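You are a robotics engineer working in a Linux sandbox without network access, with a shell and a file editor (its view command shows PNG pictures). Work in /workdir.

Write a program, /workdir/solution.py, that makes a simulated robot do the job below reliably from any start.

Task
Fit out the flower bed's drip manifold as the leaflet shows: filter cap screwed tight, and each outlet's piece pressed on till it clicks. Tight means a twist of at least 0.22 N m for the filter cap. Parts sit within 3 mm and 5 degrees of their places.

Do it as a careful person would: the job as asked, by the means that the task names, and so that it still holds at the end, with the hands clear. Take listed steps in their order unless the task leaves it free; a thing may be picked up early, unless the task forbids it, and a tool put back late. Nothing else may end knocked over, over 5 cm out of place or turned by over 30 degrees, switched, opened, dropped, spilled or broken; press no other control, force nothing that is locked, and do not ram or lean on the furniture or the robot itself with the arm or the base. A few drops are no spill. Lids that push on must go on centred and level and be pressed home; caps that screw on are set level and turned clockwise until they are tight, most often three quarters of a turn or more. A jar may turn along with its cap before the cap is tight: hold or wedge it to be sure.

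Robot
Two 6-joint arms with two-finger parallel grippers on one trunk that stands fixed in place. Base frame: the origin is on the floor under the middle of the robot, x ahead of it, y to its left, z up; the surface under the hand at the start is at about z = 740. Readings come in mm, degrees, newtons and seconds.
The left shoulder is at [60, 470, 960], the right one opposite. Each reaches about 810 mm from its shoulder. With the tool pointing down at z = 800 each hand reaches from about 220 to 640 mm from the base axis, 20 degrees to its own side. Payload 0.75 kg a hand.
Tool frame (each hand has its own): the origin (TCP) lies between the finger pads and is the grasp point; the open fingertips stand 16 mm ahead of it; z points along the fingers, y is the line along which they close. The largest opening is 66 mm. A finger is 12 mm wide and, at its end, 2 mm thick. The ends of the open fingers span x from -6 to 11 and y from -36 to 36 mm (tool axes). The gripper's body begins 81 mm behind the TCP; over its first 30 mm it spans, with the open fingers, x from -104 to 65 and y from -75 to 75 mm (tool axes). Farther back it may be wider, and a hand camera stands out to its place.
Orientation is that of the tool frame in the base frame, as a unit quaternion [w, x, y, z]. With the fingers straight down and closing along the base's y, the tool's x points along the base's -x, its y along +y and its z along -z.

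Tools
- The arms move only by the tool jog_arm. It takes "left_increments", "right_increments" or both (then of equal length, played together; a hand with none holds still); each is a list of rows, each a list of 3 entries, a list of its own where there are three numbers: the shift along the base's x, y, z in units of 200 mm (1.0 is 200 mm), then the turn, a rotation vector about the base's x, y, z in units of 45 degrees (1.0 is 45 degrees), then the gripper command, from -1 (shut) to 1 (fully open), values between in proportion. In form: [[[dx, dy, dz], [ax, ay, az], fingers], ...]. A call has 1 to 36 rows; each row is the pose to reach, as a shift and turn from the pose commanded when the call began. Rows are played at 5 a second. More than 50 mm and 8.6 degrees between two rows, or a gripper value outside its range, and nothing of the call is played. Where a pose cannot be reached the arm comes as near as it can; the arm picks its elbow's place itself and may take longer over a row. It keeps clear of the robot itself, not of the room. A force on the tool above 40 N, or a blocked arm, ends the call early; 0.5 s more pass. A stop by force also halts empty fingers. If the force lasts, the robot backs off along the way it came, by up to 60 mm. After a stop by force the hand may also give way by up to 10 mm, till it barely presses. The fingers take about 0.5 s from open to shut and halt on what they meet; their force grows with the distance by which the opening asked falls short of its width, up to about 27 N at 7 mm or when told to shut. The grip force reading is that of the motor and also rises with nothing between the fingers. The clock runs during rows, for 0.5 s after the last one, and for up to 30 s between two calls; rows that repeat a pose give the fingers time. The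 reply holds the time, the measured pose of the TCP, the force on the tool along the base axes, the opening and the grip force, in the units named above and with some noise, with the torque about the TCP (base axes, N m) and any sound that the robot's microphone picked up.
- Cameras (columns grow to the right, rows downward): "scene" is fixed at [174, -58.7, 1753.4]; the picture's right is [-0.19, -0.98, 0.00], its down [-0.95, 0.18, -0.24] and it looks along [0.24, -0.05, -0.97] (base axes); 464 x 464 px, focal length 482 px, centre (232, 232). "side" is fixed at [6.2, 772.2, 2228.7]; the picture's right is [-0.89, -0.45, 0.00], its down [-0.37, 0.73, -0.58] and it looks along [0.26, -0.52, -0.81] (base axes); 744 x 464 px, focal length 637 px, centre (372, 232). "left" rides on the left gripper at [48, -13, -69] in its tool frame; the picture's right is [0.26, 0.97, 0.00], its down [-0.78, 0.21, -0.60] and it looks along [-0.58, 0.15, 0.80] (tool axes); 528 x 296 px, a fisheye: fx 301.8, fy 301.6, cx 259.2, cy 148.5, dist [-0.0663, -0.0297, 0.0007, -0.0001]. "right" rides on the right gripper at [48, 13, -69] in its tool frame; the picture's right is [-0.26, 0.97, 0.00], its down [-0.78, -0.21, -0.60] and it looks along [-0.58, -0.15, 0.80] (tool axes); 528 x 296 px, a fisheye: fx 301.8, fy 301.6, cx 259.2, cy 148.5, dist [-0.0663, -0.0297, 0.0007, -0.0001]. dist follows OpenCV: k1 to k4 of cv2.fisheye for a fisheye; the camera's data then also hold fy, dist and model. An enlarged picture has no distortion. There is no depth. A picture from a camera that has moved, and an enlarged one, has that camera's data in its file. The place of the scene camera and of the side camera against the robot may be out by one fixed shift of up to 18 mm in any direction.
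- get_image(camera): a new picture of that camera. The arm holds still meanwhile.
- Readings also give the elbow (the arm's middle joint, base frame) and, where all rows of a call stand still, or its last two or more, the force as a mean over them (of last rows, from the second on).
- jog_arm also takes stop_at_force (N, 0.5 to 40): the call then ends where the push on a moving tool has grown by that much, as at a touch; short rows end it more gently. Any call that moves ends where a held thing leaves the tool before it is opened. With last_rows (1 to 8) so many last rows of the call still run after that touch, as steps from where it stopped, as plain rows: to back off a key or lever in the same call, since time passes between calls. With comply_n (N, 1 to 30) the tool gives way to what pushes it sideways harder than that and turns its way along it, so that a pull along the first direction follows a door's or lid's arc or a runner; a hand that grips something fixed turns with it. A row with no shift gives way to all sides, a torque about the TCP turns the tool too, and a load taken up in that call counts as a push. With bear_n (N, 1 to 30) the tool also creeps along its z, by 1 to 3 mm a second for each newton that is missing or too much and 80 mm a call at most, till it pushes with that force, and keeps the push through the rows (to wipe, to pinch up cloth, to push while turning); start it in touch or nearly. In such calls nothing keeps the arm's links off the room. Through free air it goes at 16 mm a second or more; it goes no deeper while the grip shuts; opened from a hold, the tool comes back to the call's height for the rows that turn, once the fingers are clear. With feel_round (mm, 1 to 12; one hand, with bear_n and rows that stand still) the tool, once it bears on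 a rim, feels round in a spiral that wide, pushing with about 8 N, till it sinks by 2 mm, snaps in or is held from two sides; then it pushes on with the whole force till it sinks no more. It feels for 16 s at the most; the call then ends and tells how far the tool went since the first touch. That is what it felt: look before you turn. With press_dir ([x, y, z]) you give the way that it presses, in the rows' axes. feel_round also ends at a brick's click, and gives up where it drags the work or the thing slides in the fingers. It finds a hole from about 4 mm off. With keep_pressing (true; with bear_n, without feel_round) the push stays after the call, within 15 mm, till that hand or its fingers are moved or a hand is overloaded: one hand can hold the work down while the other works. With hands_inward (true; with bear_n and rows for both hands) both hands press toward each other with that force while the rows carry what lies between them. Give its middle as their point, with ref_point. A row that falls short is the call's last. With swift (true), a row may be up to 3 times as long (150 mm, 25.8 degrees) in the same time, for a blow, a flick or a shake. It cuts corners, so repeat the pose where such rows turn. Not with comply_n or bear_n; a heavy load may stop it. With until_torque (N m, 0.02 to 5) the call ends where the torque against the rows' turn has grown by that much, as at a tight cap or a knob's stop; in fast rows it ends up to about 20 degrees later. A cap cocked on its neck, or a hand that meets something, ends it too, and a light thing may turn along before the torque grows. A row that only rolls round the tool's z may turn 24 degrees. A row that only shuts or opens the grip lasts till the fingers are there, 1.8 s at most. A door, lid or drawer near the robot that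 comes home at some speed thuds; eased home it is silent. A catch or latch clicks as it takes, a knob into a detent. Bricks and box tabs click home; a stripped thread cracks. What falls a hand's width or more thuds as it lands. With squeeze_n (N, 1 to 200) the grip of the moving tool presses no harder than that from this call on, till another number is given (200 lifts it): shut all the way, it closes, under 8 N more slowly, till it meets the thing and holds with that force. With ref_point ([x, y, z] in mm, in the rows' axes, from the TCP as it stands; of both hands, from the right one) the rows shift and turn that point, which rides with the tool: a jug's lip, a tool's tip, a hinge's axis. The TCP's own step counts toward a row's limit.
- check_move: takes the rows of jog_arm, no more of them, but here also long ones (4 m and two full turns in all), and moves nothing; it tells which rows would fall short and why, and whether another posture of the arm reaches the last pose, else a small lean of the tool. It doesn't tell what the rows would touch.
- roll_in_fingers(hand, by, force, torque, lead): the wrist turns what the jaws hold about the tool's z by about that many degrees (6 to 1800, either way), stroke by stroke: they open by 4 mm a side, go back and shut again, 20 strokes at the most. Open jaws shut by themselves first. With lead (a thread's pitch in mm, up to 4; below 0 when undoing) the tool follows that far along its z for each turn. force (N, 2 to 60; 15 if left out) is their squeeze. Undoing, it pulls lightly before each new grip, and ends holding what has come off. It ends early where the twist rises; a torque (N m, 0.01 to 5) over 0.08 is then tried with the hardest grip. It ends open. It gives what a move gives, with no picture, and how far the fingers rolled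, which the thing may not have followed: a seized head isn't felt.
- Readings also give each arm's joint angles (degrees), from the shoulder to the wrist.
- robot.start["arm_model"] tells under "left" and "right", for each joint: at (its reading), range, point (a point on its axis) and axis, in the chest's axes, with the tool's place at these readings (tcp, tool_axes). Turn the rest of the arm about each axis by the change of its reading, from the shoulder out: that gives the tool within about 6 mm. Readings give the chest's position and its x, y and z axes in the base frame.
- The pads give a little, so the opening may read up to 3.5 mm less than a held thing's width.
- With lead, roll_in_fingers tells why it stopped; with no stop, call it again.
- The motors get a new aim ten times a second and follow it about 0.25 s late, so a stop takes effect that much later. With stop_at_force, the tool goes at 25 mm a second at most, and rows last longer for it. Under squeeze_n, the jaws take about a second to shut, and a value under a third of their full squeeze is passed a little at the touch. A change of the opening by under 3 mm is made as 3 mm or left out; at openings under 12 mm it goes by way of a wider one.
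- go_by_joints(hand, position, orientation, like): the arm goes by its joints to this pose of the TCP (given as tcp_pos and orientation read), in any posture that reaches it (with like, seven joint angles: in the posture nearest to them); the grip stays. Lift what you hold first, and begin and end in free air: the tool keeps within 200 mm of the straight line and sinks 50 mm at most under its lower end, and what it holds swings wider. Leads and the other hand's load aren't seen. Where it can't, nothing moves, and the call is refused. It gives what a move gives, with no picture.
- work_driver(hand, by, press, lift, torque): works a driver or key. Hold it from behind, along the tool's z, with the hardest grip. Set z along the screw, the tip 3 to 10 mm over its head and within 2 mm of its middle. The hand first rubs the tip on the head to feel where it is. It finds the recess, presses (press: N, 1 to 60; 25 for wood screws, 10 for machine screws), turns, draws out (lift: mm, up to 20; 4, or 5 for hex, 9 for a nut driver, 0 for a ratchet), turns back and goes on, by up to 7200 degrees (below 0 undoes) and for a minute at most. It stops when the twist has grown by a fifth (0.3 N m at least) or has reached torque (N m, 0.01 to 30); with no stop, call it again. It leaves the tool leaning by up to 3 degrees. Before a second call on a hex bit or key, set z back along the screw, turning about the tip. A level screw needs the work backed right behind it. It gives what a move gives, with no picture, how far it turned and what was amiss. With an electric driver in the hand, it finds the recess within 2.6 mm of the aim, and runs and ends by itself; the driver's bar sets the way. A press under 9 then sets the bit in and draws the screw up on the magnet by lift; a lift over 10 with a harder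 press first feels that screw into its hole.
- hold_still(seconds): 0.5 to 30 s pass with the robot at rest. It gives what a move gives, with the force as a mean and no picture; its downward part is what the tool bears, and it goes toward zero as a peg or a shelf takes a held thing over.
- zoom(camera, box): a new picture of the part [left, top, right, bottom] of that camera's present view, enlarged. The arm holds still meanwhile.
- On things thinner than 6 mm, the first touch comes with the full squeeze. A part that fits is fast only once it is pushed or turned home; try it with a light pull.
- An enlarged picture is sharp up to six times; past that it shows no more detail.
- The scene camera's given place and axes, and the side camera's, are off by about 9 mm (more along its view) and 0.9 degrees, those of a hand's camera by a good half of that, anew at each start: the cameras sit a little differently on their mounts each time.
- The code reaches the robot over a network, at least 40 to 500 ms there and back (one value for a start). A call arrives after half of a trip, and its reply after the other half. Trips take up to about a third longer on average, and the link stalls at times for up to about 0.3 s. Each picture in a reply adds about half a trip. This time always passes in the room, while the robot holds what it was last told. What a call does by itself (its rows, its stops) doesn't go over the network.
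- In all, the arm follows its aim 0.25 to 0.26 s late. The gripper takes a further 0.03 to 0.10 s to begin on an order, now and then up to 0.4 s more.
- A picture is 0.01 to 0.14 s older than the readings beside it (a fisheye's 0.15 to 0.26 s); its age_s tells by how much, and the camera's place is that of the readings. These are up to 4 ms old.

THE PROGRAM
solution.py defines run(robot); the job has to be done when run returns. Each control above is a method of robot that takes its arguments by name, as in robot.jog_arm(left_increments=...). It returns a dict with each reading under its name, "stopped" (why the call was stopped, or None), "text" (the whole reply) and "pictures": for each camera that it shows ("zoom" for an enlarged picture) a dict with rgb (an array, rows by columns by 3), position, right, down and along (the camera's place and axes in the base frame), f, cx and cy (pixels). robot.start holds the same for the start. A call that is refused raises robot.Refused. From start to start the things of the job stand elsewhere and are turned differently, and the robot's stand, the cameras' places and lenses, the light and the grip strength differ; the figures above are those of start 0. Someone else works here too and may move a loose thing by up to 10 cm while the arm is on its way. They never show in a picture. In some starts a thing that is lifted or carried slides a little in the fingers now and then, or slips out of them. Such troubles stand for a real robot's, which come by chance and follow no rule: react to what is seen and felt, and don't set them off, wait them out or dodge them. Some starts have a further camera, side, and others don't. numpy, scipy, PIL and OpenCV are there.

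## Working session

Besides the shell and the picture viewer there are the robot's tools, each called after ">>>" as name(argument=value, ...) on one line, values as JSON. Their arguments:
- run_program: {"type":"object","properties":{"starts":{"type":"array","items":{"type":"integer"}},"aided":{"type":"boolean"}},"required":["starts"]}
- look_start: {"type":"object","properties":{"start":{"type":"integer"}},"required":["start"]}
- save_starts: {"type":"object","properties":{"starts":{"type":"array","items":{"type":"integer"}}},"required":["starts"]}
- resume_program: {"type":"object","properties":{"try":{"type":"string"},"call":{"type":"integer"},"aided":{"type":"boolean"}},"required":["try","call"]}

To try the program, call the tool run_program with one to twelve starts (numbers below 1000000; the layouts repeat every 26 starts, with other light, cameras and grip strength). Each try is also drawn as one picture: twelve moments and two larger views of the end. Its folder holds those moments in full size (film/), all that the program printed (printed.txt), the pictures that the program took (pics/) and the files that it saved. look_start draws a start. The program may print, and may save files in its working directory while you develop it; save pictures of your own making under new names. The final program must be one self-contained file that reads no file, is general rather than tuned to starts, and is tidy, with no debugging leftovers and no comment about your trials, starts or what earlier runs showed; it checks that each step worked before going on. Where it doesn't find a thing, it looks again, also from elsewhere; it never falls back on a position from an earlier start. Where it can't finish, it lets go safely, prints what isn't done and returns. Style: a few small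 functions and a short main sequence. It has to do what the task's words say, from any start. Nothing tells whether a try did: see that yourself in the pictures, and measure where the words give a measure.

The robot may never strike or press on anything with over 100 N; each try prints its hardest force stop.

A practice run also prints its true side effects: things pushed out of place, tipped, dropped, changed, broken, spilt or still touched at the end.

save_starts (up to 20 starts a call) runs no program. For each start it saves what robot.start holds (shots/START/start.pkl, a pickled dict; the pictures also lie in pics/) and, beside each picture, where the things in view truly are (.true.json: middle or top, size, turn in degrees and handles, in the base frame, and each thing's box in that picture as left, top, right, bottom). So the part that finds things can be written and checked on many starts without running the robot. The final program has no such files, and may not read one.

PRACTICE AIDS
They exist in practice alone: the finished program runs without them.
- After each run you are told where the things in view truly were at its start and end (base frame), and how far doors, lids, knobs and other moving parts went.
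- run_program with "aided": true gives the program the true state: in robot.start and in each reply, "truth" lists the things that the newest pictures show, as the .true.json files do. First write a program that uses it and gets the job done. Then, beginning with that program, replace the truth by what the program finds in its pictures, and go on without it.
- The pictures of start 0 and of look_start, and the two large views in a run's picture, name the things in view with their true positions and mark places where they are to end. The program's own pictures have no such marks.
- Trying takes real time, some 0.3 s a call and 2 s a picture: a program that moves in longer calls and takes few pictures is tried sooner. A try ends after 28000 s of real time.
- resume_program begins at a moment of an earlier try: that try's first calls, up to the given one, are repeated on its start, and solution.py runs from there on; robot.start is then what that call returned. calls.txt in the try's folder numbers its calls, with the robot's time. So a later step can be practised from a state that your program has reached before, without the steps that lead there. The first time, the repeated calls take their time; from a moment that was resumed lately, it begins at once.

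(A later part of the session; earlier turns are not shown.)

```bash
cd /workdir && cat src/60_arm.py
```

```text
# ---------------------------------------------------------------- moving an arm
OPEN = 66.0
FRICTION = np.array([0.17, 1.2, 0.46, 0.1, 0.2, 0.16])
SMALLEST_STEP = np.array([0.05, 0.12, 0.08, 0.1, 0.1, 0.2])
STIFFNESS = np.array([3.5, 3.5, 3.5, 1.75, 1.75, 1.75])
PACE = (30, 48, 75), (5, 10, 48)    # mm a row by elbow angle: a stretched arm has to go slowly
PAD = np.array([2.5, 0, 11])
WIDE_BOX = [70, 0, 458, 170]


class Setback(Exception):
    """A step did not work as meant; it may be tried again."""


def sag(joints):
    """How far the arm's weight drags each joint beyond its order."""
    upper, fore, roll, pitch = np.sin(np.radians([joints[..., 1] + 11.3, joints[..., 1] + joints[..., 2],
                                                  joints[..., 3], joints[..., 4]]))
    return np.stack(np.broadcast_arrays(0, 1.43 * upper + 0.36 * fore, 0.43 * fore, -0.6 * fore * roll * pitch, 0, 0), -1)


class Arm:
    """One arm. Its joints stick, so each order leads its goal by a learned bias and friction band."""

    def __init__(self, robot, side):
        self.robot, self.side, self.lens = robot, side, robot.start["pictures"][side]
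        self.chain = Chain(robot.start["arm_model"][side], robot.start["chest position"])
        self.offsets, self.tool = np.zeros(6), frame()
        self.bias, self.band, self.opening, self.clicks = np.zeros(6), FRICTION, OPEN, 0
        self.note(robot.start)
        self.order, self.wood = None, wood_colour(self.lens["rgb"])
        self.given_mount = inv(self.reading) @ View(self.lens, self.wood).pose
        self.mount = Fit(self.given_mount)
        self.rest, self.load = np.array([-50.0, -25, 122, 0, 83, 0]), None

    def note(self, reply):
        self.reply, self.width = reply, reply[self.side + "_width"]
        self.clicks += any(sound in reply["text"].partition("heard")[2] for sound in ("snap", "click"))
        quaternion = np.roll(reply[self.side + "_orientation"], -1)
        self.locate(frame(Rotation.from_quat(quaternion).as_matrix(), reply[self.side + "_tcp_pos"]))
        DBG_NOTE(self, reply)

    def locate(self, reading):
        self.reading, self.joints = reading, self.chain.angles(reading)
        if np.isnan(self.joints).any():
            self.joints = np.delete(self.reply[self.side + "_joint angles"], 2)

    @property
    def parked(self):
        return abs(self.joints - self.rest).max() < 6

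    @property
    def held(self):
        """The held part in the base frame; `load` has it in the tool's frame."""
        return Part(self.load.kind, self.pose() @ self.load.pose)

    def pose(self, joints=None):
        """Where the tool truly is at these (or the present) joint readings."""
        return self.chain.pose((self.joints if joints is None else joints) + self.offsets) @ self.tool

    def angles(self, pose):
        return self.chain.angles(pose @ inv(self.tool)) - self.offsets

    def leeway(self, joints):
        """Degrees left to the joint limits, a straight elbow or a straight wrist; below 0 if none."""
        low = np.maximum(self.chain.limits[0], [-100, -55, 24, -135, 10, -180])
        high = np.minimum(self.chain.limits[1] - 0.5, [180, 180, 180, 135, 180, 180])
        return np.nan_to_num(np.minimum(joints - low, high - joints) * (1, 2.5, 1, 1, 1, 1), nan=-99).min(-1)

    def play(self, orders, **options):
        """Sends joint orders as tool rows of allowed size. Returns why they were stopped, if they were."""
        if self.order is None:
            self.regain()
        poses = [self.order]
        for joints in np.clip(orders, *(self.chain.limits + [[0.3], [-0.3]])):
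            poses.extend(straight(poses[-1], self.chain.pose(joints), np.interp(joints[2], *PACE), 8.3))
        for first in range(1, len(poses), 36):
            batch = poses[first:first + 36]
            rows = [[((p[:3, 3] - self.order[:3, 3]) / 200).round(9).tolist(),
                     (turn_of(p[:3, :3] @ self.order[:3, :3].T) / 45).round(9).tolist(),
                     float(2 * self.opening / OPEN - 1)] for p in batch]
            self.note(self.robot.jog_arm(**{self.side + "_increments": rows}, **options))
            self.order = self.reading if self.reply["stopped"] else batch[-1]
            if self.reply["stopped"]:
                return self.reply["stopped"]
            if "out of reach" in self.reply["text"]:
                self.order = None
                raise Setback("the %s arm cannot reach" % self.side)
        return None

    def neutral(self, joints):
        """The order under which the joints rest at these angles without straining either way."""
        return joints - sag(joints) + self.bias

    def follow(self, path, free=True):
        """Moves along joint goals and rests there. In free air it learns from how far it missed."""
        steps = np.diff(np.vstack([self.joints, path]), axis=0)
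        pull = np.sign(steps) * (abs(steps) * len(path) > SMALLEST_STEP)
        orders = self.neutral(path) + pull * self.band
        stopped = self.play([*orders, *[orders[-1]] * 4, self.neutral(path[-1])])
        miss = np.clip(path[-1] - self.joints, -0.5, 0.5) * abs(pull[-1]) * free
        DBG_FOLLOW(self, path, pull, miss)
        if stopped and free:
            raise Setback("the %s arm %s" % (self.side, stopped))
        self.bias = np.clip(self.bias + 0.25 * miss, -1, 1)
        self.band = np.clip(self.band + 0.15 * miss * pull[-1], 0.4 * FRICTION, 2 * FRICTION)

    def line(self, start, goal, step):
        return self.angles(straight(start, goal, step, step / 4))

    def glide(self, goal, step, free=True):
        """Moves the tool straight to a pose."""
        path = self.line(self.pose(), goal, step)
        if self.leeway(path).min() < -7:
            raise Setback("the %s arm cannot reach" % self.side)
        self.follow(path, free)

    def touch(self, goal, step=3):
        """Glides to a pose on the way to which the tool may meet something."""
        self.glide(goal, step, free=False)

    def settle(self, goal, within=0.7, point=PAD):
        """Glides to a pose and corrects until the given point of the tool is there."""
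        for attempt in range(6):
            if norm(apply(self.pose() - goal, point) * (1, 1, 0.4)) < within + 0.08 * attempt:
                break
            self.glide(goal, 6)

    def grip(self, opening):
        """Works the fingers while the arm keeps still, with no strain on its joints."""
        self.play([self.neutral(self.joints)])
        self.opening = min(opening, OPEN)
        rows = [[[0, 0, 0], [0, 0, 0], float(2 * self.opening / OPEN - 1)]] * (20 if 0 < opening < self.width else 5)
        self.note(self.robot.jog_arm(**{self.side + "_increments": rows}))
        self.order = self.reading if self.reply["stopped"] else self.order

    def lean(self, joints, force):
        """How far beyond their neutral order the joints must go to push straight down with a force.
        Only the shoulder is driven past its friction, so the tool does not wander."""
        heights = self.pose(joints + 0.01 * np.eye(7, 6))[:, 2] @ np.r_[PAD, 1]
        torques = force * (heights[6] - heights[:6]) / np.radians(10)
        return torques / STIFFNESS + self.band * np.eye(6)[1]

    def press(self, joints, low, high):
        forces = [*np.arange(low, high, 1.5), high, high, high]
        return self.play([self.neutral(joints) + self.lean(joints, force) for force in forces])

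    def regain(self):
        """Makes the commanded pose known again by ordering the pose that the arm is in."""
        target = self.reading
        self.note(self.robot.go_by_joints(
            hand=self.side, position=target[:3, 3].tolist(), like=self.reply[self.side + "_joint angles"],
            orientation=np.roll(Rotation.from_matrix(target[:3, :3]).as_quat(), 1).tolist()))
        self.order = target

    def look(self, at=None, size=30, fingers=True):
        """A wide picture from the hand's camera, or a close one of what lies within `size` of a point."""
        camera, window = self.pose() @ self.mount.pose, WIDE_BOX
        if at is not None:
            x, y, z = apply(inv(camera), at)
            flat = (np.array([[x, y]]) + [[-size], [size]]) / max(z, 30)
            angle = np.arctan(norm(flat, axis=1, keepdims=True))
            angle *= np.polyval([*self.lens["dist"][::-1], 1], angle ** 2)
            low, high = unit(flat) * angle * self.lens["f"] + (self.lens["cx"], self.lens["cy"])
            limit = np.array(self.lens["rgb"].shape[1::-1])
            low = np.clip(low, 0, limit - 20)
            window = [int(v) for v in (*low, *np.clip(high, low + 20, limit))]
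        view = View(self.robot.zoom(camera=self.side, box=window)["pictures"]["zoom"], self.wood)
        self.locate(view.pose @ inv(self.given_mount))
        view.pose = self.pose() @ self.mount.pose
        for finger in both_fingers(FINGER_TIP, self.width) + both_fingers(
                np.vstack([FINGER_TIP[1::2], FINGER_ROOT]), self.width) if fingers else []:
            view.cover(apply(self.pose(), finger))
        return view

    def find_camera(self):
        """Finds where the camera truly sits on the hand, from the outline of the open fingers."""
        left, right = (block("dark", tip, 0.5) for tip in both_fingers(FINGER_TIP, self.width))
        tips = Shape(np.vstack([left.edges, right.edges]))
        tips.edges = tips.edges[tips.edges[:, 2] > -15.5]
        view = self.look(apply(self.pose(), 8 * Z), 70, fingers=False)
        seen = max((fit(view, tips, shift(view.pose[:3, 2] * depth) @ self.pose(), (3.5, 3.5, 6, 0.3, 0.3, 0.3), view.pose)
                    for depth in (0, -7, 7)), key=lambda f: f.count)
        DBG("mount", self.side, seen.share, (inv(seen.pose) @ view.pose)[:3, 3])
        if seen.share > max(self.mount.share, 0.5):
            self.mount = Fit(inv(seen.pose) @ view.pose, seen.share)

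    def route(self, goal, obstacles):
        """The lowest joint path to a pose that rises, crosses clear of everything and comes down."""
        start, options = self.pose(), []
        points = np.vstack([HAND_POINTS, *both_fingers(FINGER_POINTS, self.width)] + ([self.load.hull] if self.load else []))
        for detour, height in product((0, 1), (0, 800, 840, 880, 930, 990)):
            ends = []
            for pose in (start, goal):
                rise = max(height - pose[2, 3], 0)
                inward = unit((self.chain.shoulder - pose[:3, 3]) * (1, 1, 0))
                ends.append(shift(rise * (Z + 0.3 * inward)) @ pose)
            up, down = self.line(start, ends[0], 25), self.line(goal, ends[1], 25)[::-1]
            stops = [up[-1], *[np.r_[q[0], -15, 108, 0, 87, 0] for q in (up[-1], down[0])] * detour, down[0]]
            if np.isnan(np.vstack([up, down, self.angles(goal)])).any() or self.leeway(np.vstack([up, down])).min() < -3:
                continue
            across = [np.linspace(a, b, int(norm((b - a) * (1.6, 1.3, 1, 0.8, 1, 0.8)) / 6) + 2)[1:-1]
                      for a, b in zip(stops, stops[1:])]
            path = np.vstack([self.joints, up, *across, down, self.angles(goal)])
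            poses = self.pose(path)
            clear = room(poses, points, obstacles)
            need = np.minimum(*(clear[i] - 4 + 0.2 * norm(poses[:, :3, 3] - poses[i, :3, 3], axis=1) for i in (0, -1)))
            spare = (clear - np.minimum(need, 25)).min()
            path = path[1:][norm(np.diff(path, axis=0), axis=1) > 1e-6]
            if spare >= 0:
                return path
            options.append((spare, clear.min() > min(clear[0], clear[-1], 8) - 2, path))
        options = [option for option in options if option[1]]
        if not options:
            raise Setback("no clear way for the %s arm" % self.side)
        return max(options, key=lambda option: option[0])[2]

    def travel(self, goal, obstacles):
        path = self.route(goal, obstacles)
        if len(path):
            self.follow(path)
```

```bash
cd /workdir && cat src/70_bench.py
```

```text
# ---------------------------------------------------------------- finding the things
@dataclass(eq=False)
class Part:
    kind: Kind
    pose: np.ndarray
    fast: bool = False

    @property
    def middle(self):
        return apply(self.pose, Z * self.kind.length / 2)

    @property
    def stands(self):
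        return abs(self.pose[2, 2]) > 0.7

    @property
    def floor(self):
        return self.middle[2] - (self.kind.length / 2 if self.stands else self.kind.width / 2)

    @property
    def reversed(self):
        return self.pose @ spin(180 * X, Z * self.kind.length / 2)

    @property
    def hull(self):
        rim = about(Z, np.arange(0, 360, 30)) @ X * self.kind.radius
        return apply(self.pose, np.vstack([rim, rim + Z * self.kind.length]))

    def facing(self, tool, always=False):
        """The same pose; if the part stands, turned about its own axis so that its y is the tool's."""
        y = self.pose[:3, :3].T @ tool[:3, 1]
        return self.pose @ spin((heading(y) - 90) * Z * (always or self.stands))

    def obstacles(self, base=frame()):
        return [Obstacle(base @ self.pose @ shift(Z * (p[0, 1] + p[-1, 1]) / 2), (p[:, 0].max(), np.ptp(p[:, 1]) / 2))
                for p, _, _ in self.kind.shape.solids]


def resting(kind, place, tilt, yaw=0, floor=TABLE):
    """The pose of a part that stands (tilt 0 or 180) or lies (90) with its middle over a place."""
    height = (kind.radius + kind.width / 2) / 2 if tilt == 90 else kind.length / 2
    slope = np.degrees((kind.radius - kind.width / 2) / kind.length) * (tilt == 90)
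    rotation = turn(yaw * Z) @ turn((tilt - slope) * Y)
    return frame(rotation, (place[0], place[1], floor + height)) @ shift(-Z * kind.length / 2)


def on_table(pose):
    return frame(turn(heading(pose[:3, 0]) * Z), (*pose[:2, 3], TABLE))


def best_match(view, patches, yaws):
    """The pose on the table at which flat patches (map, plane, x range, y range) match their maps best."""
    found, cell, count = [], 3.0, 400
    lens = np.array([[view.focal, 0, view.centre[0]], [0, view.focal, view.centre[1]], [0, 0, 1]])
    for yaw in yaws:
        corner = frame(turn(yaw * Z), (520, 0, TABLE)) @ shift(-(X + Y) * cell * count / 2)
        score = 0
        for image, height, xs, ys in patches:
            plane = inv(view.pose) @ corner @ shift((np.mean(xs), np.mean(ys), height))
            flat = cv2.warpPerspective(image, lens @ plane[:3, [0, 1, 3]] * (cell, cell, 1), (count, count),
                                       flags=cv2.INTER_LINEAR | cv2.WARP_INVERSE_MAP, borderValue=0.3)
            score = score + cv2.blur(flat, (int(np.ptp(xs) / cell) | 1, int(np.ptp(ys) / cell) | 1)) / len(patches)
        row, column = np.unravel_index(score.argmax(), score.shape)
        found.append((score.max(), corner @ shift((column * cell, row * cell, 0))))
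    return max(found, key=lambda match: match[0])[1]


def tone_map(view, tone):
    return view.tones[TONES.index(tone)]


def find_manifold(view):
    dark = tone_map(view, "dark")
    pale = tone_map(view, "grey") * (1 - dark)
    patches = [(dark, 45, (-80, 145), (-9, 9)), (dark, 60, (-126, -90), (-18, 18)),
               (pale, 22, (-70, 160), (34, 52)), (pale, 22, (-70, 160), (-52, -34)),
               (tone_map(view, "label") / 2, 22, (-68, 148), (-52, -34)), (tone_map(view, "brass"), 45, (-160, -138), (-6, 6)),
               *[(view.timber, 10, (-150, 150), (side * 64, side * 76)) for side in (-1, 1)],
               *[(view.timber / 2, 10, (side * 174, side * 186), (-50, 50)) for side in (-1, 1)]]
    pose = best_match(view, patches, range(0, 360, 4))
    return fit(view, MANIFOLD, pose, (6, 5, 8, 0.3, 0.3, 1.5))


def find_leaflet(view):
    paper = tone_map(view, "white")
    patches = [(paper, 6, (2, 10), ys) for ys in ((-208, -190), (-190, 0), (0, 190), (190, 208))]
    patches += [(view.timber, 0, (-12, -3), ys) for ys in ((-210, 0), (0, 210))]
    patches += [(view.timber, 6, (2, 10), (side * 214, side * 232)) for side in (-1, 1)]
    patches += [(paper, 100, (20, 70), (-190, 190))]
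    pose = best_match(view, patches, range(-50, 51, 2))
    return fit(view, block("white", LEAFLET_SHEET, 5), pose, (5, 6, 5, 0.3, 0.7, 1.5))


def blobs(view, tone, least, most):
    """The middle pixels of the free patches of a tone whose area on the table (mm2) is in this range."""
    mask = (tone_map(view, tone) > 0.5) & (view.free > 0)
    _, _, stats, middles = cv2.connectedComponentsWithStats(mask.astype(np.uint8))
    areas = stats[1:, 4] * (apply(inv(view.pose), view.ground(middles[1:], TABLE + 20))[:, 2] / view.focal) ** 2
    return middles[1:][(least < areas) & (areas < most)]


def gapes(view, part):
    """Whether a standing part shows its dark, open end on top."""
    top = part.middle + Z * part.kind.length / 2
    rim = top + about(Z, np.arange(0, 360, 30)) @ X * 0.8 * part.kind.radius
    shades = sample(view.rgb, view.project(np.vstack([top, rim]))[None])[0].sum(1)
    return shades[0] < 0.75 * np.median(shades[1:])


def recognise(view, kinds, near, floor=TABLE):
    """The part, of these like-coloured kinds, whose outline best explains the colour near a place."""
    pixels = np.argwhere((tone_map(view, kinds[0].tone) > 0.5) & (view.free > 0))[:, ::-1]
    pixels = pixels[norm(view.ground(pixels, near[2]) - near, axis=1) < max(max(k.length, 2 * k.radius) for k in kinds)]
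    if len(pixels) < 20:
        return None
    centres = [view.project(near), np.percentile(pixels, (2, 98), axis=0).mean(0)]
    centres = centres[:1 + (norm(np.subtract(*view.ground(centres, near[2]))) > 3)]
    found = []
    for kind, centre in product(kinds, centres):
        lies = [(90, yaw) for yaw in range(0, 180 if kind is SCREEN else 360, 30)] * (kind is not RING)
        for tilt, yaw in [(0, 0)] + [(180, 0)] * (kind not in (RING, SCREEN)) + lies:
            middle = view.ground(centre, Part(kind, resting(kind, near, tilt, 0, floor)).middle[2])
            result = fit(view, kind.shape, resting(kind, middle, tilt, yaw, floor),
                         (2.5, 2.5, 1, 0, 0, 10 * (tilt == 90)), shift(middle))
            part = Part(kind, result.pose)
            if tilt == 90 or kind not in (CAP, STOPPER) or gapes(view, part) == (tilt == 180):
                found.append((result.share, part))
    found.sort(key=lambda f: -f[0])
    DBG("recognise", near, [(round(s, 2), p.kind.name, p.pose[:3, 2].round(1)) for s, p in found[:1]])
    return found[0][1] if found[0][0] > 0.55 else None


class Bench:
    """What is known of the things on the table, and the fixed cameras that watch them."""

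    def __init__(self, robot):
        self.robot, self.arms = robot, [Arm(robot, "left"), Arm(robot, "right")]
        fixed = {name: p for name, p in robot.start["pictures"].items() if name in ("scene", "side")}
        self.woods = {name: wood_colour(picture["rgb"]) for name, picture in fixed.items()}
        self.cameras = {name: View(fixed[name], self.woods[name]) for name in sorted(fixed)}
        self.manifold = self.leaflet = None
        self.loose, self.fitted, self.calibrated = [], [], False

    @property
    def clicks(self):
        return sum(arm.clicks for arm in self.arms)

    def shape(self, but=None):
        return sum((part.kind.shape.at(part.pose) for part in self.fitted if part is not but), MANIFOLD)

    def floor(self, place):
        return TABLE + 22 * (abs(apply(inv(self.manifold), place)[:2]) < (165, 55)).all()

    def obstacles(self, but=None):
        m = self.manifold
        fixed = [] if m is None else [
            Obstacle(shift(TABLE * Z), (185, 700, 103)),
            Obstacle(m @ shift(11 * Z), (165, 55, 11)), Obstacle(m @ frame(turn(90 * Y), (-8, 0, 40)), (14, 160)),
            Obstacle(m @ shift((FILTER_X, 0, 41)), (24, 19)), Obstacle(m @ shift((FILTER_X, 0, 71)), (17, 11)),
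            *[Obstacle(m @ shift((x, 0, 55)), half) for x in OUTLET_X for half in ((9, 5), (4, 14))],
            Obstacle(self.leaflet @ LEAFLET_FACE @ shift((141, 0, -40)), (151, 219, 46))]
        return sum([part.obstacles() for part in self.loose if part is not but]
                   + [part.obstacles(m) for part in self.fitted if part is not but], fixed)

    def park(self, but=None):
        for arm in self.arms:
            if arm is not but and not arm.parked:
                arm.travel(arm.pose(arm.rest), self.obstacles())

    def send(self, arm, goal):
        self.park(but=arm)
        arm.travel(goal, self.obstacles())

    def look(self, camera, at=None, size=50):
        """A picture from a fixed camera: all of it, or enlarged to what lies within `size` of a point."""
        whole = self.cameras[camera]
        if at is None:
            return View(self.robot.get_image(camera=camera)["pictures"][camera], self.woods[camera], whole.pose)
        half = size * whole.focal / apply(inv(whole.pose), at)[2]
        middle = np.clip(whole.project(at), half, whole.size - half)
        window = [int(v) for v in (*np.maximum(middle - half, 0), *np.minimum(middle + half, whole.size))]
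        return View(self.robot.zoom(camera=camera, box=window)["pictures"]["zoom"], self.woods[camera], whole.pose)

    def find_furniture(self):
        """Finds the manifold and the leaflet, with the next camera where one fails."""
        manifold = leaflet = Fit(None)
        for camera in 2 * list(self.cameras):
            view = self.look(camera)
            if manifold.share < 0.5:
                rough, doubt = find_manifold(view).pose, (3, 3, 8, 0.5, 0.5, 1)
                if self.calibrated:
                    rough, doubt = on_table(rough), (4, 4, 0.5, 0, 0, 1)
                manifold = fit(self.look(camera, rough[:3, 3] + 30 * Z, 190), self.shape(), rough, doubt)
            if leaflet.share < 0.35:
                leaflet = find_leaflet(view)
            DBG("furniture", camera, manifold.share, manifold.pose[:3, 3], heading(manifold.pose[:3, 0]), leaflet.share, leaflet.pose[:3, 3], heading(leaflet.pose[:3, 0]))
            if manifold.share >= 0.5 and leaflet.share >= 0.35:
                self.manifold, self.leaflet = on_table(manifold.pose), on_table(leaflet.pose)
                return
        raise Setback("the manifold or its leaflet is not to be seen")

    def viewpoints(self, arm, count):
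        """Safe poses, as unlike as may be, from which the hand's camera faces the manifold."""
        poses = []
        for far, x, aside, tilt in product((130, 230), (0, -80, 80), (0, -35, 35, -70, 70), (0, -25, 25)):
            target = apply(self.manifold, (x, 0, 50))
            rotation = turn((heading(target - arm.chain.shoulder) + aside) * Z) @ turn((180 - tilt) * Y)
            poses.append(frame(rotation, target + rotation @ (0.42, 0, -0.9) * far))
        poses = np.array(poses)
        poses = poses[(arm.leeway(arm.angles(poses)) > 12) & (arm.angles(poses)[:, 2] > 45) & (poses[:, 2, 3] > TABLE + 125)
                      & (hand_room(poses, OPEN, self.obstacles()) > 45)]
        joints, chosen = arm.angles(poses) * (2, 2, 1, 0.7, 0.7, 0.4), [0]
        while len(chosen) < min(count, len(poses)):
            chosen.append(norm(joints[:, None] - joints[chosen], axis=2).min(1).argmax())
        return poses[chosen]

    def adjust(self, sightings, rough):
        """Solves for the joint offsets, the tool errors and the manifold's pose that explain the sightings."""
        doubt = np.r_[np.tile([1.5, 0.5, 0.7, 4, 2, 4, 1, 0.7, 1, 0.4, 0.4, 0.4], 2), 20, 20, 1]

        def misses(values):
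            x = values * doubt
            self.manifold = rough @ frame(turn(x[26] * Z), (x[24], x[25], 0))
            for arm, own in zip(self.arms, (x[:12], x[12:24])):
                arm.offsets, arm.tool = own[:6], frame(turn(own[9:]), own[6:9])
            errors = [inv(self.manifold) @ arm.pose(joints) @ arm.mount.pose @ seen for arm, joints, seen in sightings]
            errors = np.array([np.r_[e[:3, 3] / 0.7, turn_of(e[:3, :3]) / 0.2] for e in errors]).ravel()
            return np.r_[errors / (1 + (errors / 3) ** 2) ** 0.25, values]

        return misses(least_squares(misses, np.zeros(27)).x)

    def calibrate(self):
        """Learns each arm's true geometry, and the fixed cameras' true poses, by looking at the manifold."""
        sightings, rough = [], self.manifold
        for arm in self.arms:
            seen = 0
            for pose in self.viewpoints(arm, 10):
                arm.travel(pose, self.obstacles())
                if arm.mount.share < 0.9:
                    arm.find_camera()
                view, pivot = arm.look(), shift(arm.pose()[:3, 3])
                result = fit(view, MANIFOLD, self.manifold, (6, 6, 4, 1.5, 1.5, 1.5) if seen else (14, 14, 8, 3, 3, 4), pivot)
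                result = fit(view, MANIFOLD, result.pose, (3, 3, 3, 1, 1, 1), pivot)
                DBG("sighting", arm.side, result.share, result.count, arm.joints)
                if result.share > 0.55 and result.count > 150:
                    sightings.append((arm, arm.joints, inv(view.pose) @ result.pose))
                    misses = self.adjust(sightings, rough)
                    seen += 1
                if seen == 6:
                    break
            self.park()
            if seen < 3 or not arm.mount.share:
                raise Setback("the %s hand's camera does not make out the manifold" % arm.side)
        DBG("calibrated", self.manifold[:3, 3], heading(self.manifold[:3, 0]), [a.offsets for a in self.arms], [a.tool[:3, 3] for a in self.arms], misses[:-27].reshape(-1, 6).std(0))
        DBG_SAVE("sightings", [(a.side, q, a.mount.pose @ s) for a, q, s in sightings])
        for camera, whole in self.cameras.items():
            result = fit(self.look(camera, self.manifold[:3, 3] + 30 * Z, 210), MANIFOLD, self.manifold,
                         (8, 8, 12, 0.6, 0.6, 0.6), whole.pose)
            DBG("camera", camera, result.share)
            if result.share > 0.5:
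                whole.pose = self.manifold @ inv(result.pose) @ whole.pose
        self.calibrated = True

    def survey(self, look, kinds=KINDS):
        """Adds the loose parts of these kinds that a camera shows."""
        view = look()
        for body in [apply(self.leaflet, LEAFLET_SHEET)] + [apply(self.manifold, part.hull) for part in self.fitted]:
            view.cover(body, 2)
        for tone in dict.fromkeys(kind.tone for kind in sorted(kinds, key=lambda k: k.tone in ("grey", "white"))):
            if tone in ("grey", "white"):
                view.cover(apply(self.manifold, SLAB), 2)
            least, most = {"grey": (700, 4500), "white": (100, 750)}.get(tone, (50, 1800))
            for pixel in blobs(view, tone, least, most):
                place = view.ground(pixel, self.floor(view.ground(pixel, TABLE + 33)) + 14)
                known = any(norm(view.ground(pixel, p.middle[2]) - p.middle) < max(p.kind.length / 2, p.kind.radius) + 4
                            for p in self.loose)
                if 170 < place[0] < 860 and abs(place[1]) < 760 and not known:
                    alike = [kind for kind in KINDS if kind.tone == tone]
                    self.loose += filter(None, [recognise(look(place, 60), alike, place, place[2] - 14)])

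    def take_stock(self):
        """Finds the manifold, the leaflet and the loose parts, with both arms out of the way."""
        self.park()
        self.find_furniture()
        if not self.calibrated:
            DBG_LEAFLET(self)
            self.calibrate()
        self.loose = []
        self.survey(partial(self.look, "scene"))

    def lookouts(self):
        """Ways to look over the table: each fixed camera, then each hand's camera from several places."""
        self.park()
        yield from (partial(self.look, camera) for camera in self.cameras)
        for arm, waist, joints in product(self.arms, (-10, 20, 50), ([-5, 95, 0, 70, 0], [20, 62, 0, 55, 0])):
            pose = arm.pose(np.r_[waist, joints])
            if hand_room(pose[None], OPEN, self.obstacles())[0] > 40:
                arm.opening = OPEN
                self.send(arm, pose)
                yield arm.look

    def find(self, kind):
        """A loose part of this kind; where none is known, it is looked for from everywhere."""
        lookouts = self.lookouts()
        while not any(part.kind is kind for part in self.loose):
            look = next(lookouts, None)
            if look is None:
                raise Setback("no %s is to be seen" % kind.name)
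            self.survey(look, [kind])
        return next(part for part in self.loose if part.kind is kind)

    def see_seat(self, arm, seat):
        """The seat's pose as this hand's camera shows it; follows the manifold if that has shifted."""
        spot = (self.manifold @ seat.pose)[:3, 3]
        view = arm.look(spot, 90)
        view.cover(arm.held.hull if arm.load else apply(self.manifold, seat.hull))
        seen = fit_twice(view, self.shape(but=seat), self.manifold, (1.5, 1.5, 1.2, 0.4, 0.4, 0.4),
                         (6, 6, 1, 0.2, 0.2, 2), shift(spot))
        DBG_IMG("seat", seen)
        DBG("seat", seen.share, seen.count, DIFF(self.manifold, seen.pose, shift(spot)))
        if seen.share < 0.35:
            raise Setback("the manifold is not where it was")
        found = (seen.pose @ seat.pose)[:3, 3]
        if norm((found - spot)[:2]) > 2:
            self.manifold = on_table(seen.pose)
        return frame(self.manifold[:3, :3], found)
```

```bash
cd /workdir && cat src/80_plan.py src/85_handle.py
```

```text
# ---------------------------------------------------------------- choosing grasps
LOOK_HEIGHT = 40
PINCHES = ((1, PAD, 0), (0.7, np.array([4.5, 0, 13]), 2))    # liking, point of the pads, height over the waist


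@dataclass
class Plan:
    """Which arm goes to what tool pose at what opening, and where it lays a part down that it cannot fit."""
    merit: float
    arm: Arm = None
    pose: np.ndarray = None
    opening: float = OPEN
    stopover: np.ndarray = None


def best(plans):
    return max([Plan(0), *plans], key=lambda plan: plan.merit)


def all_round(pose, step):
    return np.array([spin(angle * Z, pose[:3, 3]) @ pose for angle in range(0, 360, step)])


def merit(arm, poses, opening, obstacles, heights=(0, LOOK_HEIGHT)):
    """How well each tool pose suits, 1 at best; below 0 if it is blocked or out of reach at one of the heights."""
    ease = np.tanh(np.min([arm.leeway(arm.angles(raised(poses, height))) for height in heights], 0) / 16)
    clear = np.full(len(poses), -1.0)
    if (ease > 0).any():
        clear[ease > 0] = np.tanh(hand_room(poses[ease > 0], min(opening, OPEN), obstacles) / 7)
    return np.where(clear > 0, ease * clear, clear)


def off_floor(poses, floor):
    """Tool poses, raised if need be so that the fingertips stay clear of what a part rests on."""
    poses = poses.copy()
    lowest = (poses[..., 2, :3] @ box((-1, 10), [0], [16]).T).min(-1)
    poses[..., 2, 3] = np.maximum(poses[..., 2, 3], floor + 1.5 - lowest)
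    return poses


def seat_choice(arm, load, seat, obstacles):
    """The best way to have a held part on its seat."""
    kind = load.kind
    poses = all_round(raised(seat, kind.stages[-1]), 3) @ inv(load.pose)
    scores = merit(arm, poses, 2 * kind.radius + 1, obstacles, (0, kind.entry - kind.stages[-1] + 12))
    return Plan(scores.max(), arm, raised(poses[scores.argmax()], -kind.stages[-1]))


def fitting_holds(arms, kind, seat, obstacles):
    """Each arm and hold (the part's pose in the tool's frame) with which the part can be fitted, and how well."""
    holds = []
    for arm, slant, (liking, pad, up) in product(arms, kind.slants, PINCHES):
        hold = frame(turn((slant - 180) * Y), pad) @ shift(-(kind.waist + up) * Z)
        liking *= 1 - abs(slant - kind.slants[0]) / 110
        holds.append((liking * seat_choice(arm, Part(kind, hold), seat, obstacles).merit, arm, hold))
    top = max(hold[0] for hold in holds)
    if top <= 0:
        raise Setback("no arm reaches the seat of the " + kind.name)
    return [hold for hold in holds if hold[0] > top / 4]


def direct_plan(part, holds, obstacles):
    """The best way to take the part as it lies and fit it."""
    poses = [part.pose] + [part.reversed] * (part.kind is SCREEN)
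    poses, plans = all_round(part.pose, 6) if part.stands else np.array(poses), []
    for (score, arm, hold), spare in product(sorted(holds, key=lambda hold: -hold[0]), (24, 12)):
        if score > best(plans).merit:
            picks = off_floor(poses @ inv(hold), part.floor)
            scores = score * (0.8 + spare / 120) * merit(arm, picks, part.kind.width + spare, obstacles)
            plans.append(Plan(scores.max(), arm, picks[scores.argmax()], part.kind.width + spare))
    return best(plans)


def any_grasps(arms, part, obstacles):
    """The best ways to lift the part at all, from each side and at each tilt."""
    kind, grasps = part.kind, []
    for side, tilts in product(range(0, 360, 30), ((0, 12, -12), (22, 30, 36, 42, 47, 52), (-22, -30, -36, -42))):
        likings, picks, opening = [], [], 0
        for yaw, tilt, (liking, pad, up) in product(range(side - 15, side + 15, 5), tilts, PINCHES):
            point = apply(part.pose, (kind.waist + up) * Z) if part.pose[2, 2] > 0.7 else part.middle
            rotation = turn((heading(part.pose[:3, 2]) + yaw) * Z) @ turn((180 - tilt) * Y)
            skew, across = (0, 1) if part.stands else abs(turn(yaw * Z)[1, :2])
            width = kind.length * skew + 2 * kind.radius * across
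            if width < OPEN - 11:
                likings.append(liking * (1 - 0.4 * skew - 0.9 * skew * across) * (1 - abs(tilt) / 150))
                picks.append(frame(rotation, point - rotation @ pad))
                opening = max(opening, width + 14)
        for arm in arms if picks else []:
            picks = off_floor(np.array(picks), part.floor)
            scores = likings * merit(arm, picks, opening, obstacles)
            grasps.append(Plan(scores.max(), arm, picks[scores.argmax()], opening))
    return sorted(grasps, key=lambda grasp: -grasp.merit)


def free_poses(kind, tilt, obstacles):
    """Poses of a part at free places on the table, twelve turns at each."""
    spots = box(range(270, 640, 45), range(-495, 496, 45), [TABLE + 10])
    spots = spots[np.min([obstacle.distance(spots) for obstacle in obstacles], 0) > 55]
    return np.array([resting(kind, spot, tilt, yaw) for spot in spots for yaw in range(0, 360, 30)])


def stopover_plan(part, grasps, holds, obstacles):
    """The best way to lay the part where an arm can then take it and fit it."""
    kind, tilt = part.kind, 0 if part.pose[2, 2] > 0.7 else 90
    poses = free_poses(kind, tilt, obstacles)
    onward = np.zeros(len(poses))
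    for score, arm, hold in sorted(holds, key=lambda hold: -hold[0]):
        todo = (onward < 0.8 * score) & ((poses @ inv(hold))[:, 2, 2] < -0.6)
        if todo.any():
            onward[todo] = np.maximum(onward[todo], score * merit(arm, poses[todo] @ inv(hold), kind.width + 24, obstacles))
    onward = onward.reshape(-1, 12)
    onward = ndimage.uniform_filter1d(onward, 3, mode="wrap") if tilt else np.repeat(onward.max(1), 12)
    onward = onward.ravel() * (1 - norm(poses[:, :3, 3] - part.middle, axis=1) / 2000)
    good, plans = np.flatnonzero(onward > onward.max() / 3), []
    for grasp in grasps:
        good = good[grasp.merit * onward[good] > 1.1 * best(plans).merit]
        if not len(good):
            break
        stops = poses[good] @ inv(part.facing(grasp.pose)) @ grasp.pose
        scores = grasp.merit * onward[good] * merit(grasp.arm, stops, grasp.opening, obstacles)
        plans.append(Plan(scores.max(), grasp.arm, grasp.pose, grasp.opening, stops[scores.argmax()]))
    return best(plans)


def choose_plan(bench, part, seat):
    obstacles = bench.obstacles(but=part)
    holds = fitting_holds(bench.arms, part.kind, bench.manifold @ seat.pose, obstacles)
    plan = direct_plan(part, holds, obstacles)
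    if plan.merit < 0.45 * max(hold[0] for hold in holds):
        other = stopover_plan(part, any_grasps(bench.arms, part, obstacles), holds, obstacles)
        plan = other if 0.55 * other.merit > plan.merit else plan
    if plan.merit <= 0:
        raise Setback("no arm can take the " + part.kind.name)
    return plan


# ---------------------------------------------------------------- handling a part
def fit_twice(view, shape, guess, narrow, wide, pivot):
    """Fits near the guess and, where that is not borne out well, farther off too."""
    result = fit(view, shape, guess, narrow, pivot)
    if result.share < 0.65:
        other = fit(view, shape, fit(view, shape, guess, wide, pivot).pose, narrow, pivot)
        result = other if other.share > result.share + 0.08 else result
    return result


def holds_load(arm):
    return arm.load is not None and arm.width > 10


def see_hold(arm):
    """Finds how the part sits in the fingers, where it may have slid."""
    kind, hold = arm.load.kind, arm.load.pose
    if not holds_load(arm):
        raise Setback("the %s is not in the fingers" % kind.name)
    view = arm.look(arm.held.middle, max(kind.length / 2, kind.radius) + 20)
    squash = np.diag([1, (arm.width + 0.4) / kind.width if kind.shut else 1, 1, 1])
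    seen = fit_twice(view, kind.shape.at(inv(hold) @ squash @ hold), arm.held.pose,
                     (1.2, 0.5, 1.2, 2, 4, 2), (4, 0.5, 4, 3, 14, 3), arm.pose() @ shift(PAD))
    DBG_IMG("hold", seen)
    DBG("hold", kind.name, seen.share, seen.count, DIFF(arm.held.pose, seen.pose, arm.pose() @ shift(PAD)), "width", arm.width)
    if seen.share < 0.35:
        raise Setback("the %s is not seen in the fingers" % kind.name)
    arm.load.pose = inv(arm.pose()) @ seen.pose


def pick(bench, part, plan):
    """Looks at the part from close by, grips it and lifts it."""
    arm, kind = plan.arm, part.kind
    arm.opening = min(plan.opening, OPEN)
    bench.send(arm, raised(plan.pose, LOOK_HEIGHT))
    seen = fit_twice(arm.look(part.middle, 50), kind.shape, part.pose, (3, 3, 1, 0, 0, 5 * (not part.stands)),
                     (6, 6, 2, 0, 0, 12 * (not part.stands)), shift(part.middle))
    DBG_IMG("pick", seen)
    DBG("pick", kind.name, seen.share, DIFF(part.pose, seen.pose, shift(part.middle)))
    if seen.share < 0.45:
        raise Setback("the %s is not where it was" % kind.name)
    goal, part.pose = off_floor(seen.pose @ inv(part.pose) @ plan.pose, bench.floor(part.middle)), seen.pose
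    if kind is SCREEN and part.pose[:3, 2] @ goal[:3, 2] > 0:
        part.pose = part.reversed
    arm.settle(raised(goal, 22), 1.5)
    arm.glide(goal, 5)
    if norm(apply(arm.pose() - goal, PAD)) > 5:
        raise Setback("the fingers do not get round the " + kind.name)
    arm.settle(goal, 1.0)
    arm.grip(kind.shut)
    arm.load = Part(kind, inv(arm.pose()) @ part.pose)
    arm.load.pose = shift(-Y * arm.load.middle[1]) @ arm.load.pose
    bench.loose.remove(part)
    arm.glide(raised(goal, 20), 6)
    see_hold(arm)


def let_go(arm):
    """Opens the fingers just clear of the part and lifts them straight up."""
    kind = arm.load.kind
    arm.grip(max(arm.width + 8, 2 * kind.radius + 5))
    arm.load = None
    arm.touch(raised(arm.pose(), kind.length - kind.waist + 25), 5)


def lay_down(bench, arm, goal):
    bench.send(arm, raised(goal, 25))
    see_hold(arm)
    goal = raised(goal, TABLE - apply(goal, arm.load.hull)[:, 2].min() - 0.5)
    arm.touch(off_floor(goal, TABLE))
    bench.loose.append(arm.held)
    let_go(arm)


def put_aside(bench, arm):
    """Lays whatever the arm holds on the nearest good spot of the table."""
    kind, obstacles, plans = arm.load.kind, bench.obstacles(), []
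    for tilt in (0, 90)[:1 + (kind is not RING)]:
        poses = free_poses(kind, tilt, obstacles) @ inv(arm.load.facing(frame(), always=True))
        scores = merit(arm, poses, arm.width + 8, obstacles) * (1 - norm(poses[:, :3, 3] - arm.held.middle, axis=1) / 900)
        plans.append(Plan(scores.max() * (1 if (tilt == 0) == (0 in kind.slants) else 0.3), arm, poses[scores.argmax()]))
    if best(plans).merit <= 0:
        raise Setback("there is no place to lay the %s down" % kind.name)
    bench.send(arm, raised(best(plans).pose, 25))
    arm.touch(off_floor(best(plans).pose, TABLE))
    let_go(arm)


def line_up(bench, arm, seat):
    """Brings the held part just over its seat. Returns the tool pose that would have it seated."""
    kind = seat.kind
    for _ in range(3):
        plan = seat_choice(arm, arm.load, bench.manifold @ seat.pose, bench.obstacles())
        if plan.merit < -0.2:
            break
        bench.send(arm, raised(plan.pose, kind.entry + 18))
        arm.glide(raised(plan.pose, kind.entry + 8), 4)
        spot = bench.see_seat(arm, seat)[:3, 3]
        see_hold(arm)
        upright = turn(swing(arm.held.pose[:3, 2], Z)) @ arm.held.pose[:3, :3]
        goal = frame(upright, spot) @ inv(arm.load.pose)
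        if norm(apply(goal - plan.pose, [PAD, -80 * Z]), axis=1).max() < 6:
            arm.settle(raised(goal, kind.entry + 3), 0.6, arm.load.pose[:3, 3])
            return goal
    raise Setback("the %s cannot be brought over its seat as it is held" % kind.name)


def lower(arm, goal):
    """Lowers the held part by stages. Returns whether it went down and stands true on its seat."""
    kind, spot = arm.load.kind, (goal @ arm.load.pose)[:3, 3]
    for height in kind.stages:
        arm.touch(raised(goal, height))
        DBG("lower", kind.name, height, arm.held.pose[:3, 3] - spot, "w", arm.width)
        if arm.held.pose[2, 3] - spot[2] > height + 3.5:
            return False
        if height != kind.stages[-1]:
            arm.settle(raised(goal, height), 0.8, arm.load.pose[:3, 3])
    see_hold(arm)
    off = arm.held.pose[:3, 3] - spot
    DBG("lowered", off, norm(swing(arm.held.pose[:3, 2], Z)))
    return norm(off[:2]) < 3 and off[2] < kind.stages[-1] + 4 and norm(swing(arm.held.pose[:3, 2], Z)) < 10


def set_on(bench, arm, seat):
    for _ in range(5):
        goal = line_up(bench, arm, seat)
        clicks = bench.clicks
        if lower(arm, goal) or bench.clicks > clicks:
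            seat.fast = bench.clicks > clicks and seat.kind in OUTLET_PIECES
            bench.fitted.append(seat)
            let_go(arm)
            return
        arm.touch(raised(goal, seat.kind.entry + 18))
    raise Setback("the %s does not go onto its seat" % seat.kind.name)


def bring(bench, seat):
    """Takes a loose part to its seat, by way of the table where it has to be gripped anew."""
    part = bench.find(seat.kind)
    for _ in range(4):
        plan = choose_plan(bench, part, seat)
        DBG("PLAN", seat.kind.name, plan.arm.side, plan.merit, plan.stopover is not None)
        pick(bench, part, plan)
        if plan.stopover is None:
            return set_on(bench, plan.arm, seat)
        lay_down(bench, plan.arm, plan.stopover)
        part = bench.loose[-1]
    raise Setback("no grip on the %s serves to fit it" % seat.kind.name)


def move_hemmed_in(bench, seats):
    """Moves out, while that is still easy, the parts that the fitted ones will be in the way of."""
    for part in list(bench.loose):
        turns = [i for i, seat in enumerate(seats) if seat.kind is part.kind]
        if not turns or norm(apply(inv(bench.manifold), part.middle) * (0.6, 1, 0)) > 210:
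            continue
        now = bench.obstacles(but=part)
        then = sum((seat.obstacles(bench.manifold) for seat in seats[:turns[-1]]), now)
        later = best(any_grasps(bench.arms, part, then)).merit
        grasps = any_grasps(bench.arms, part, now) if later < 0.15 else []
        if best(grasps).merit > 1.4 * later:
            holds = fitting_holds(bench.arms, part.kind, bench.manifold @ seats[turns[-1]].pose, then)
            plan = stopover_plan(part, grasps, holds, then)
            DBG("EARLY", part.kind.name, later, plan.merit)
            if plan.merit > 0:
                pick(bench, part, plan)
                lay_down(bench, plan.arm, plan.stopover)
```

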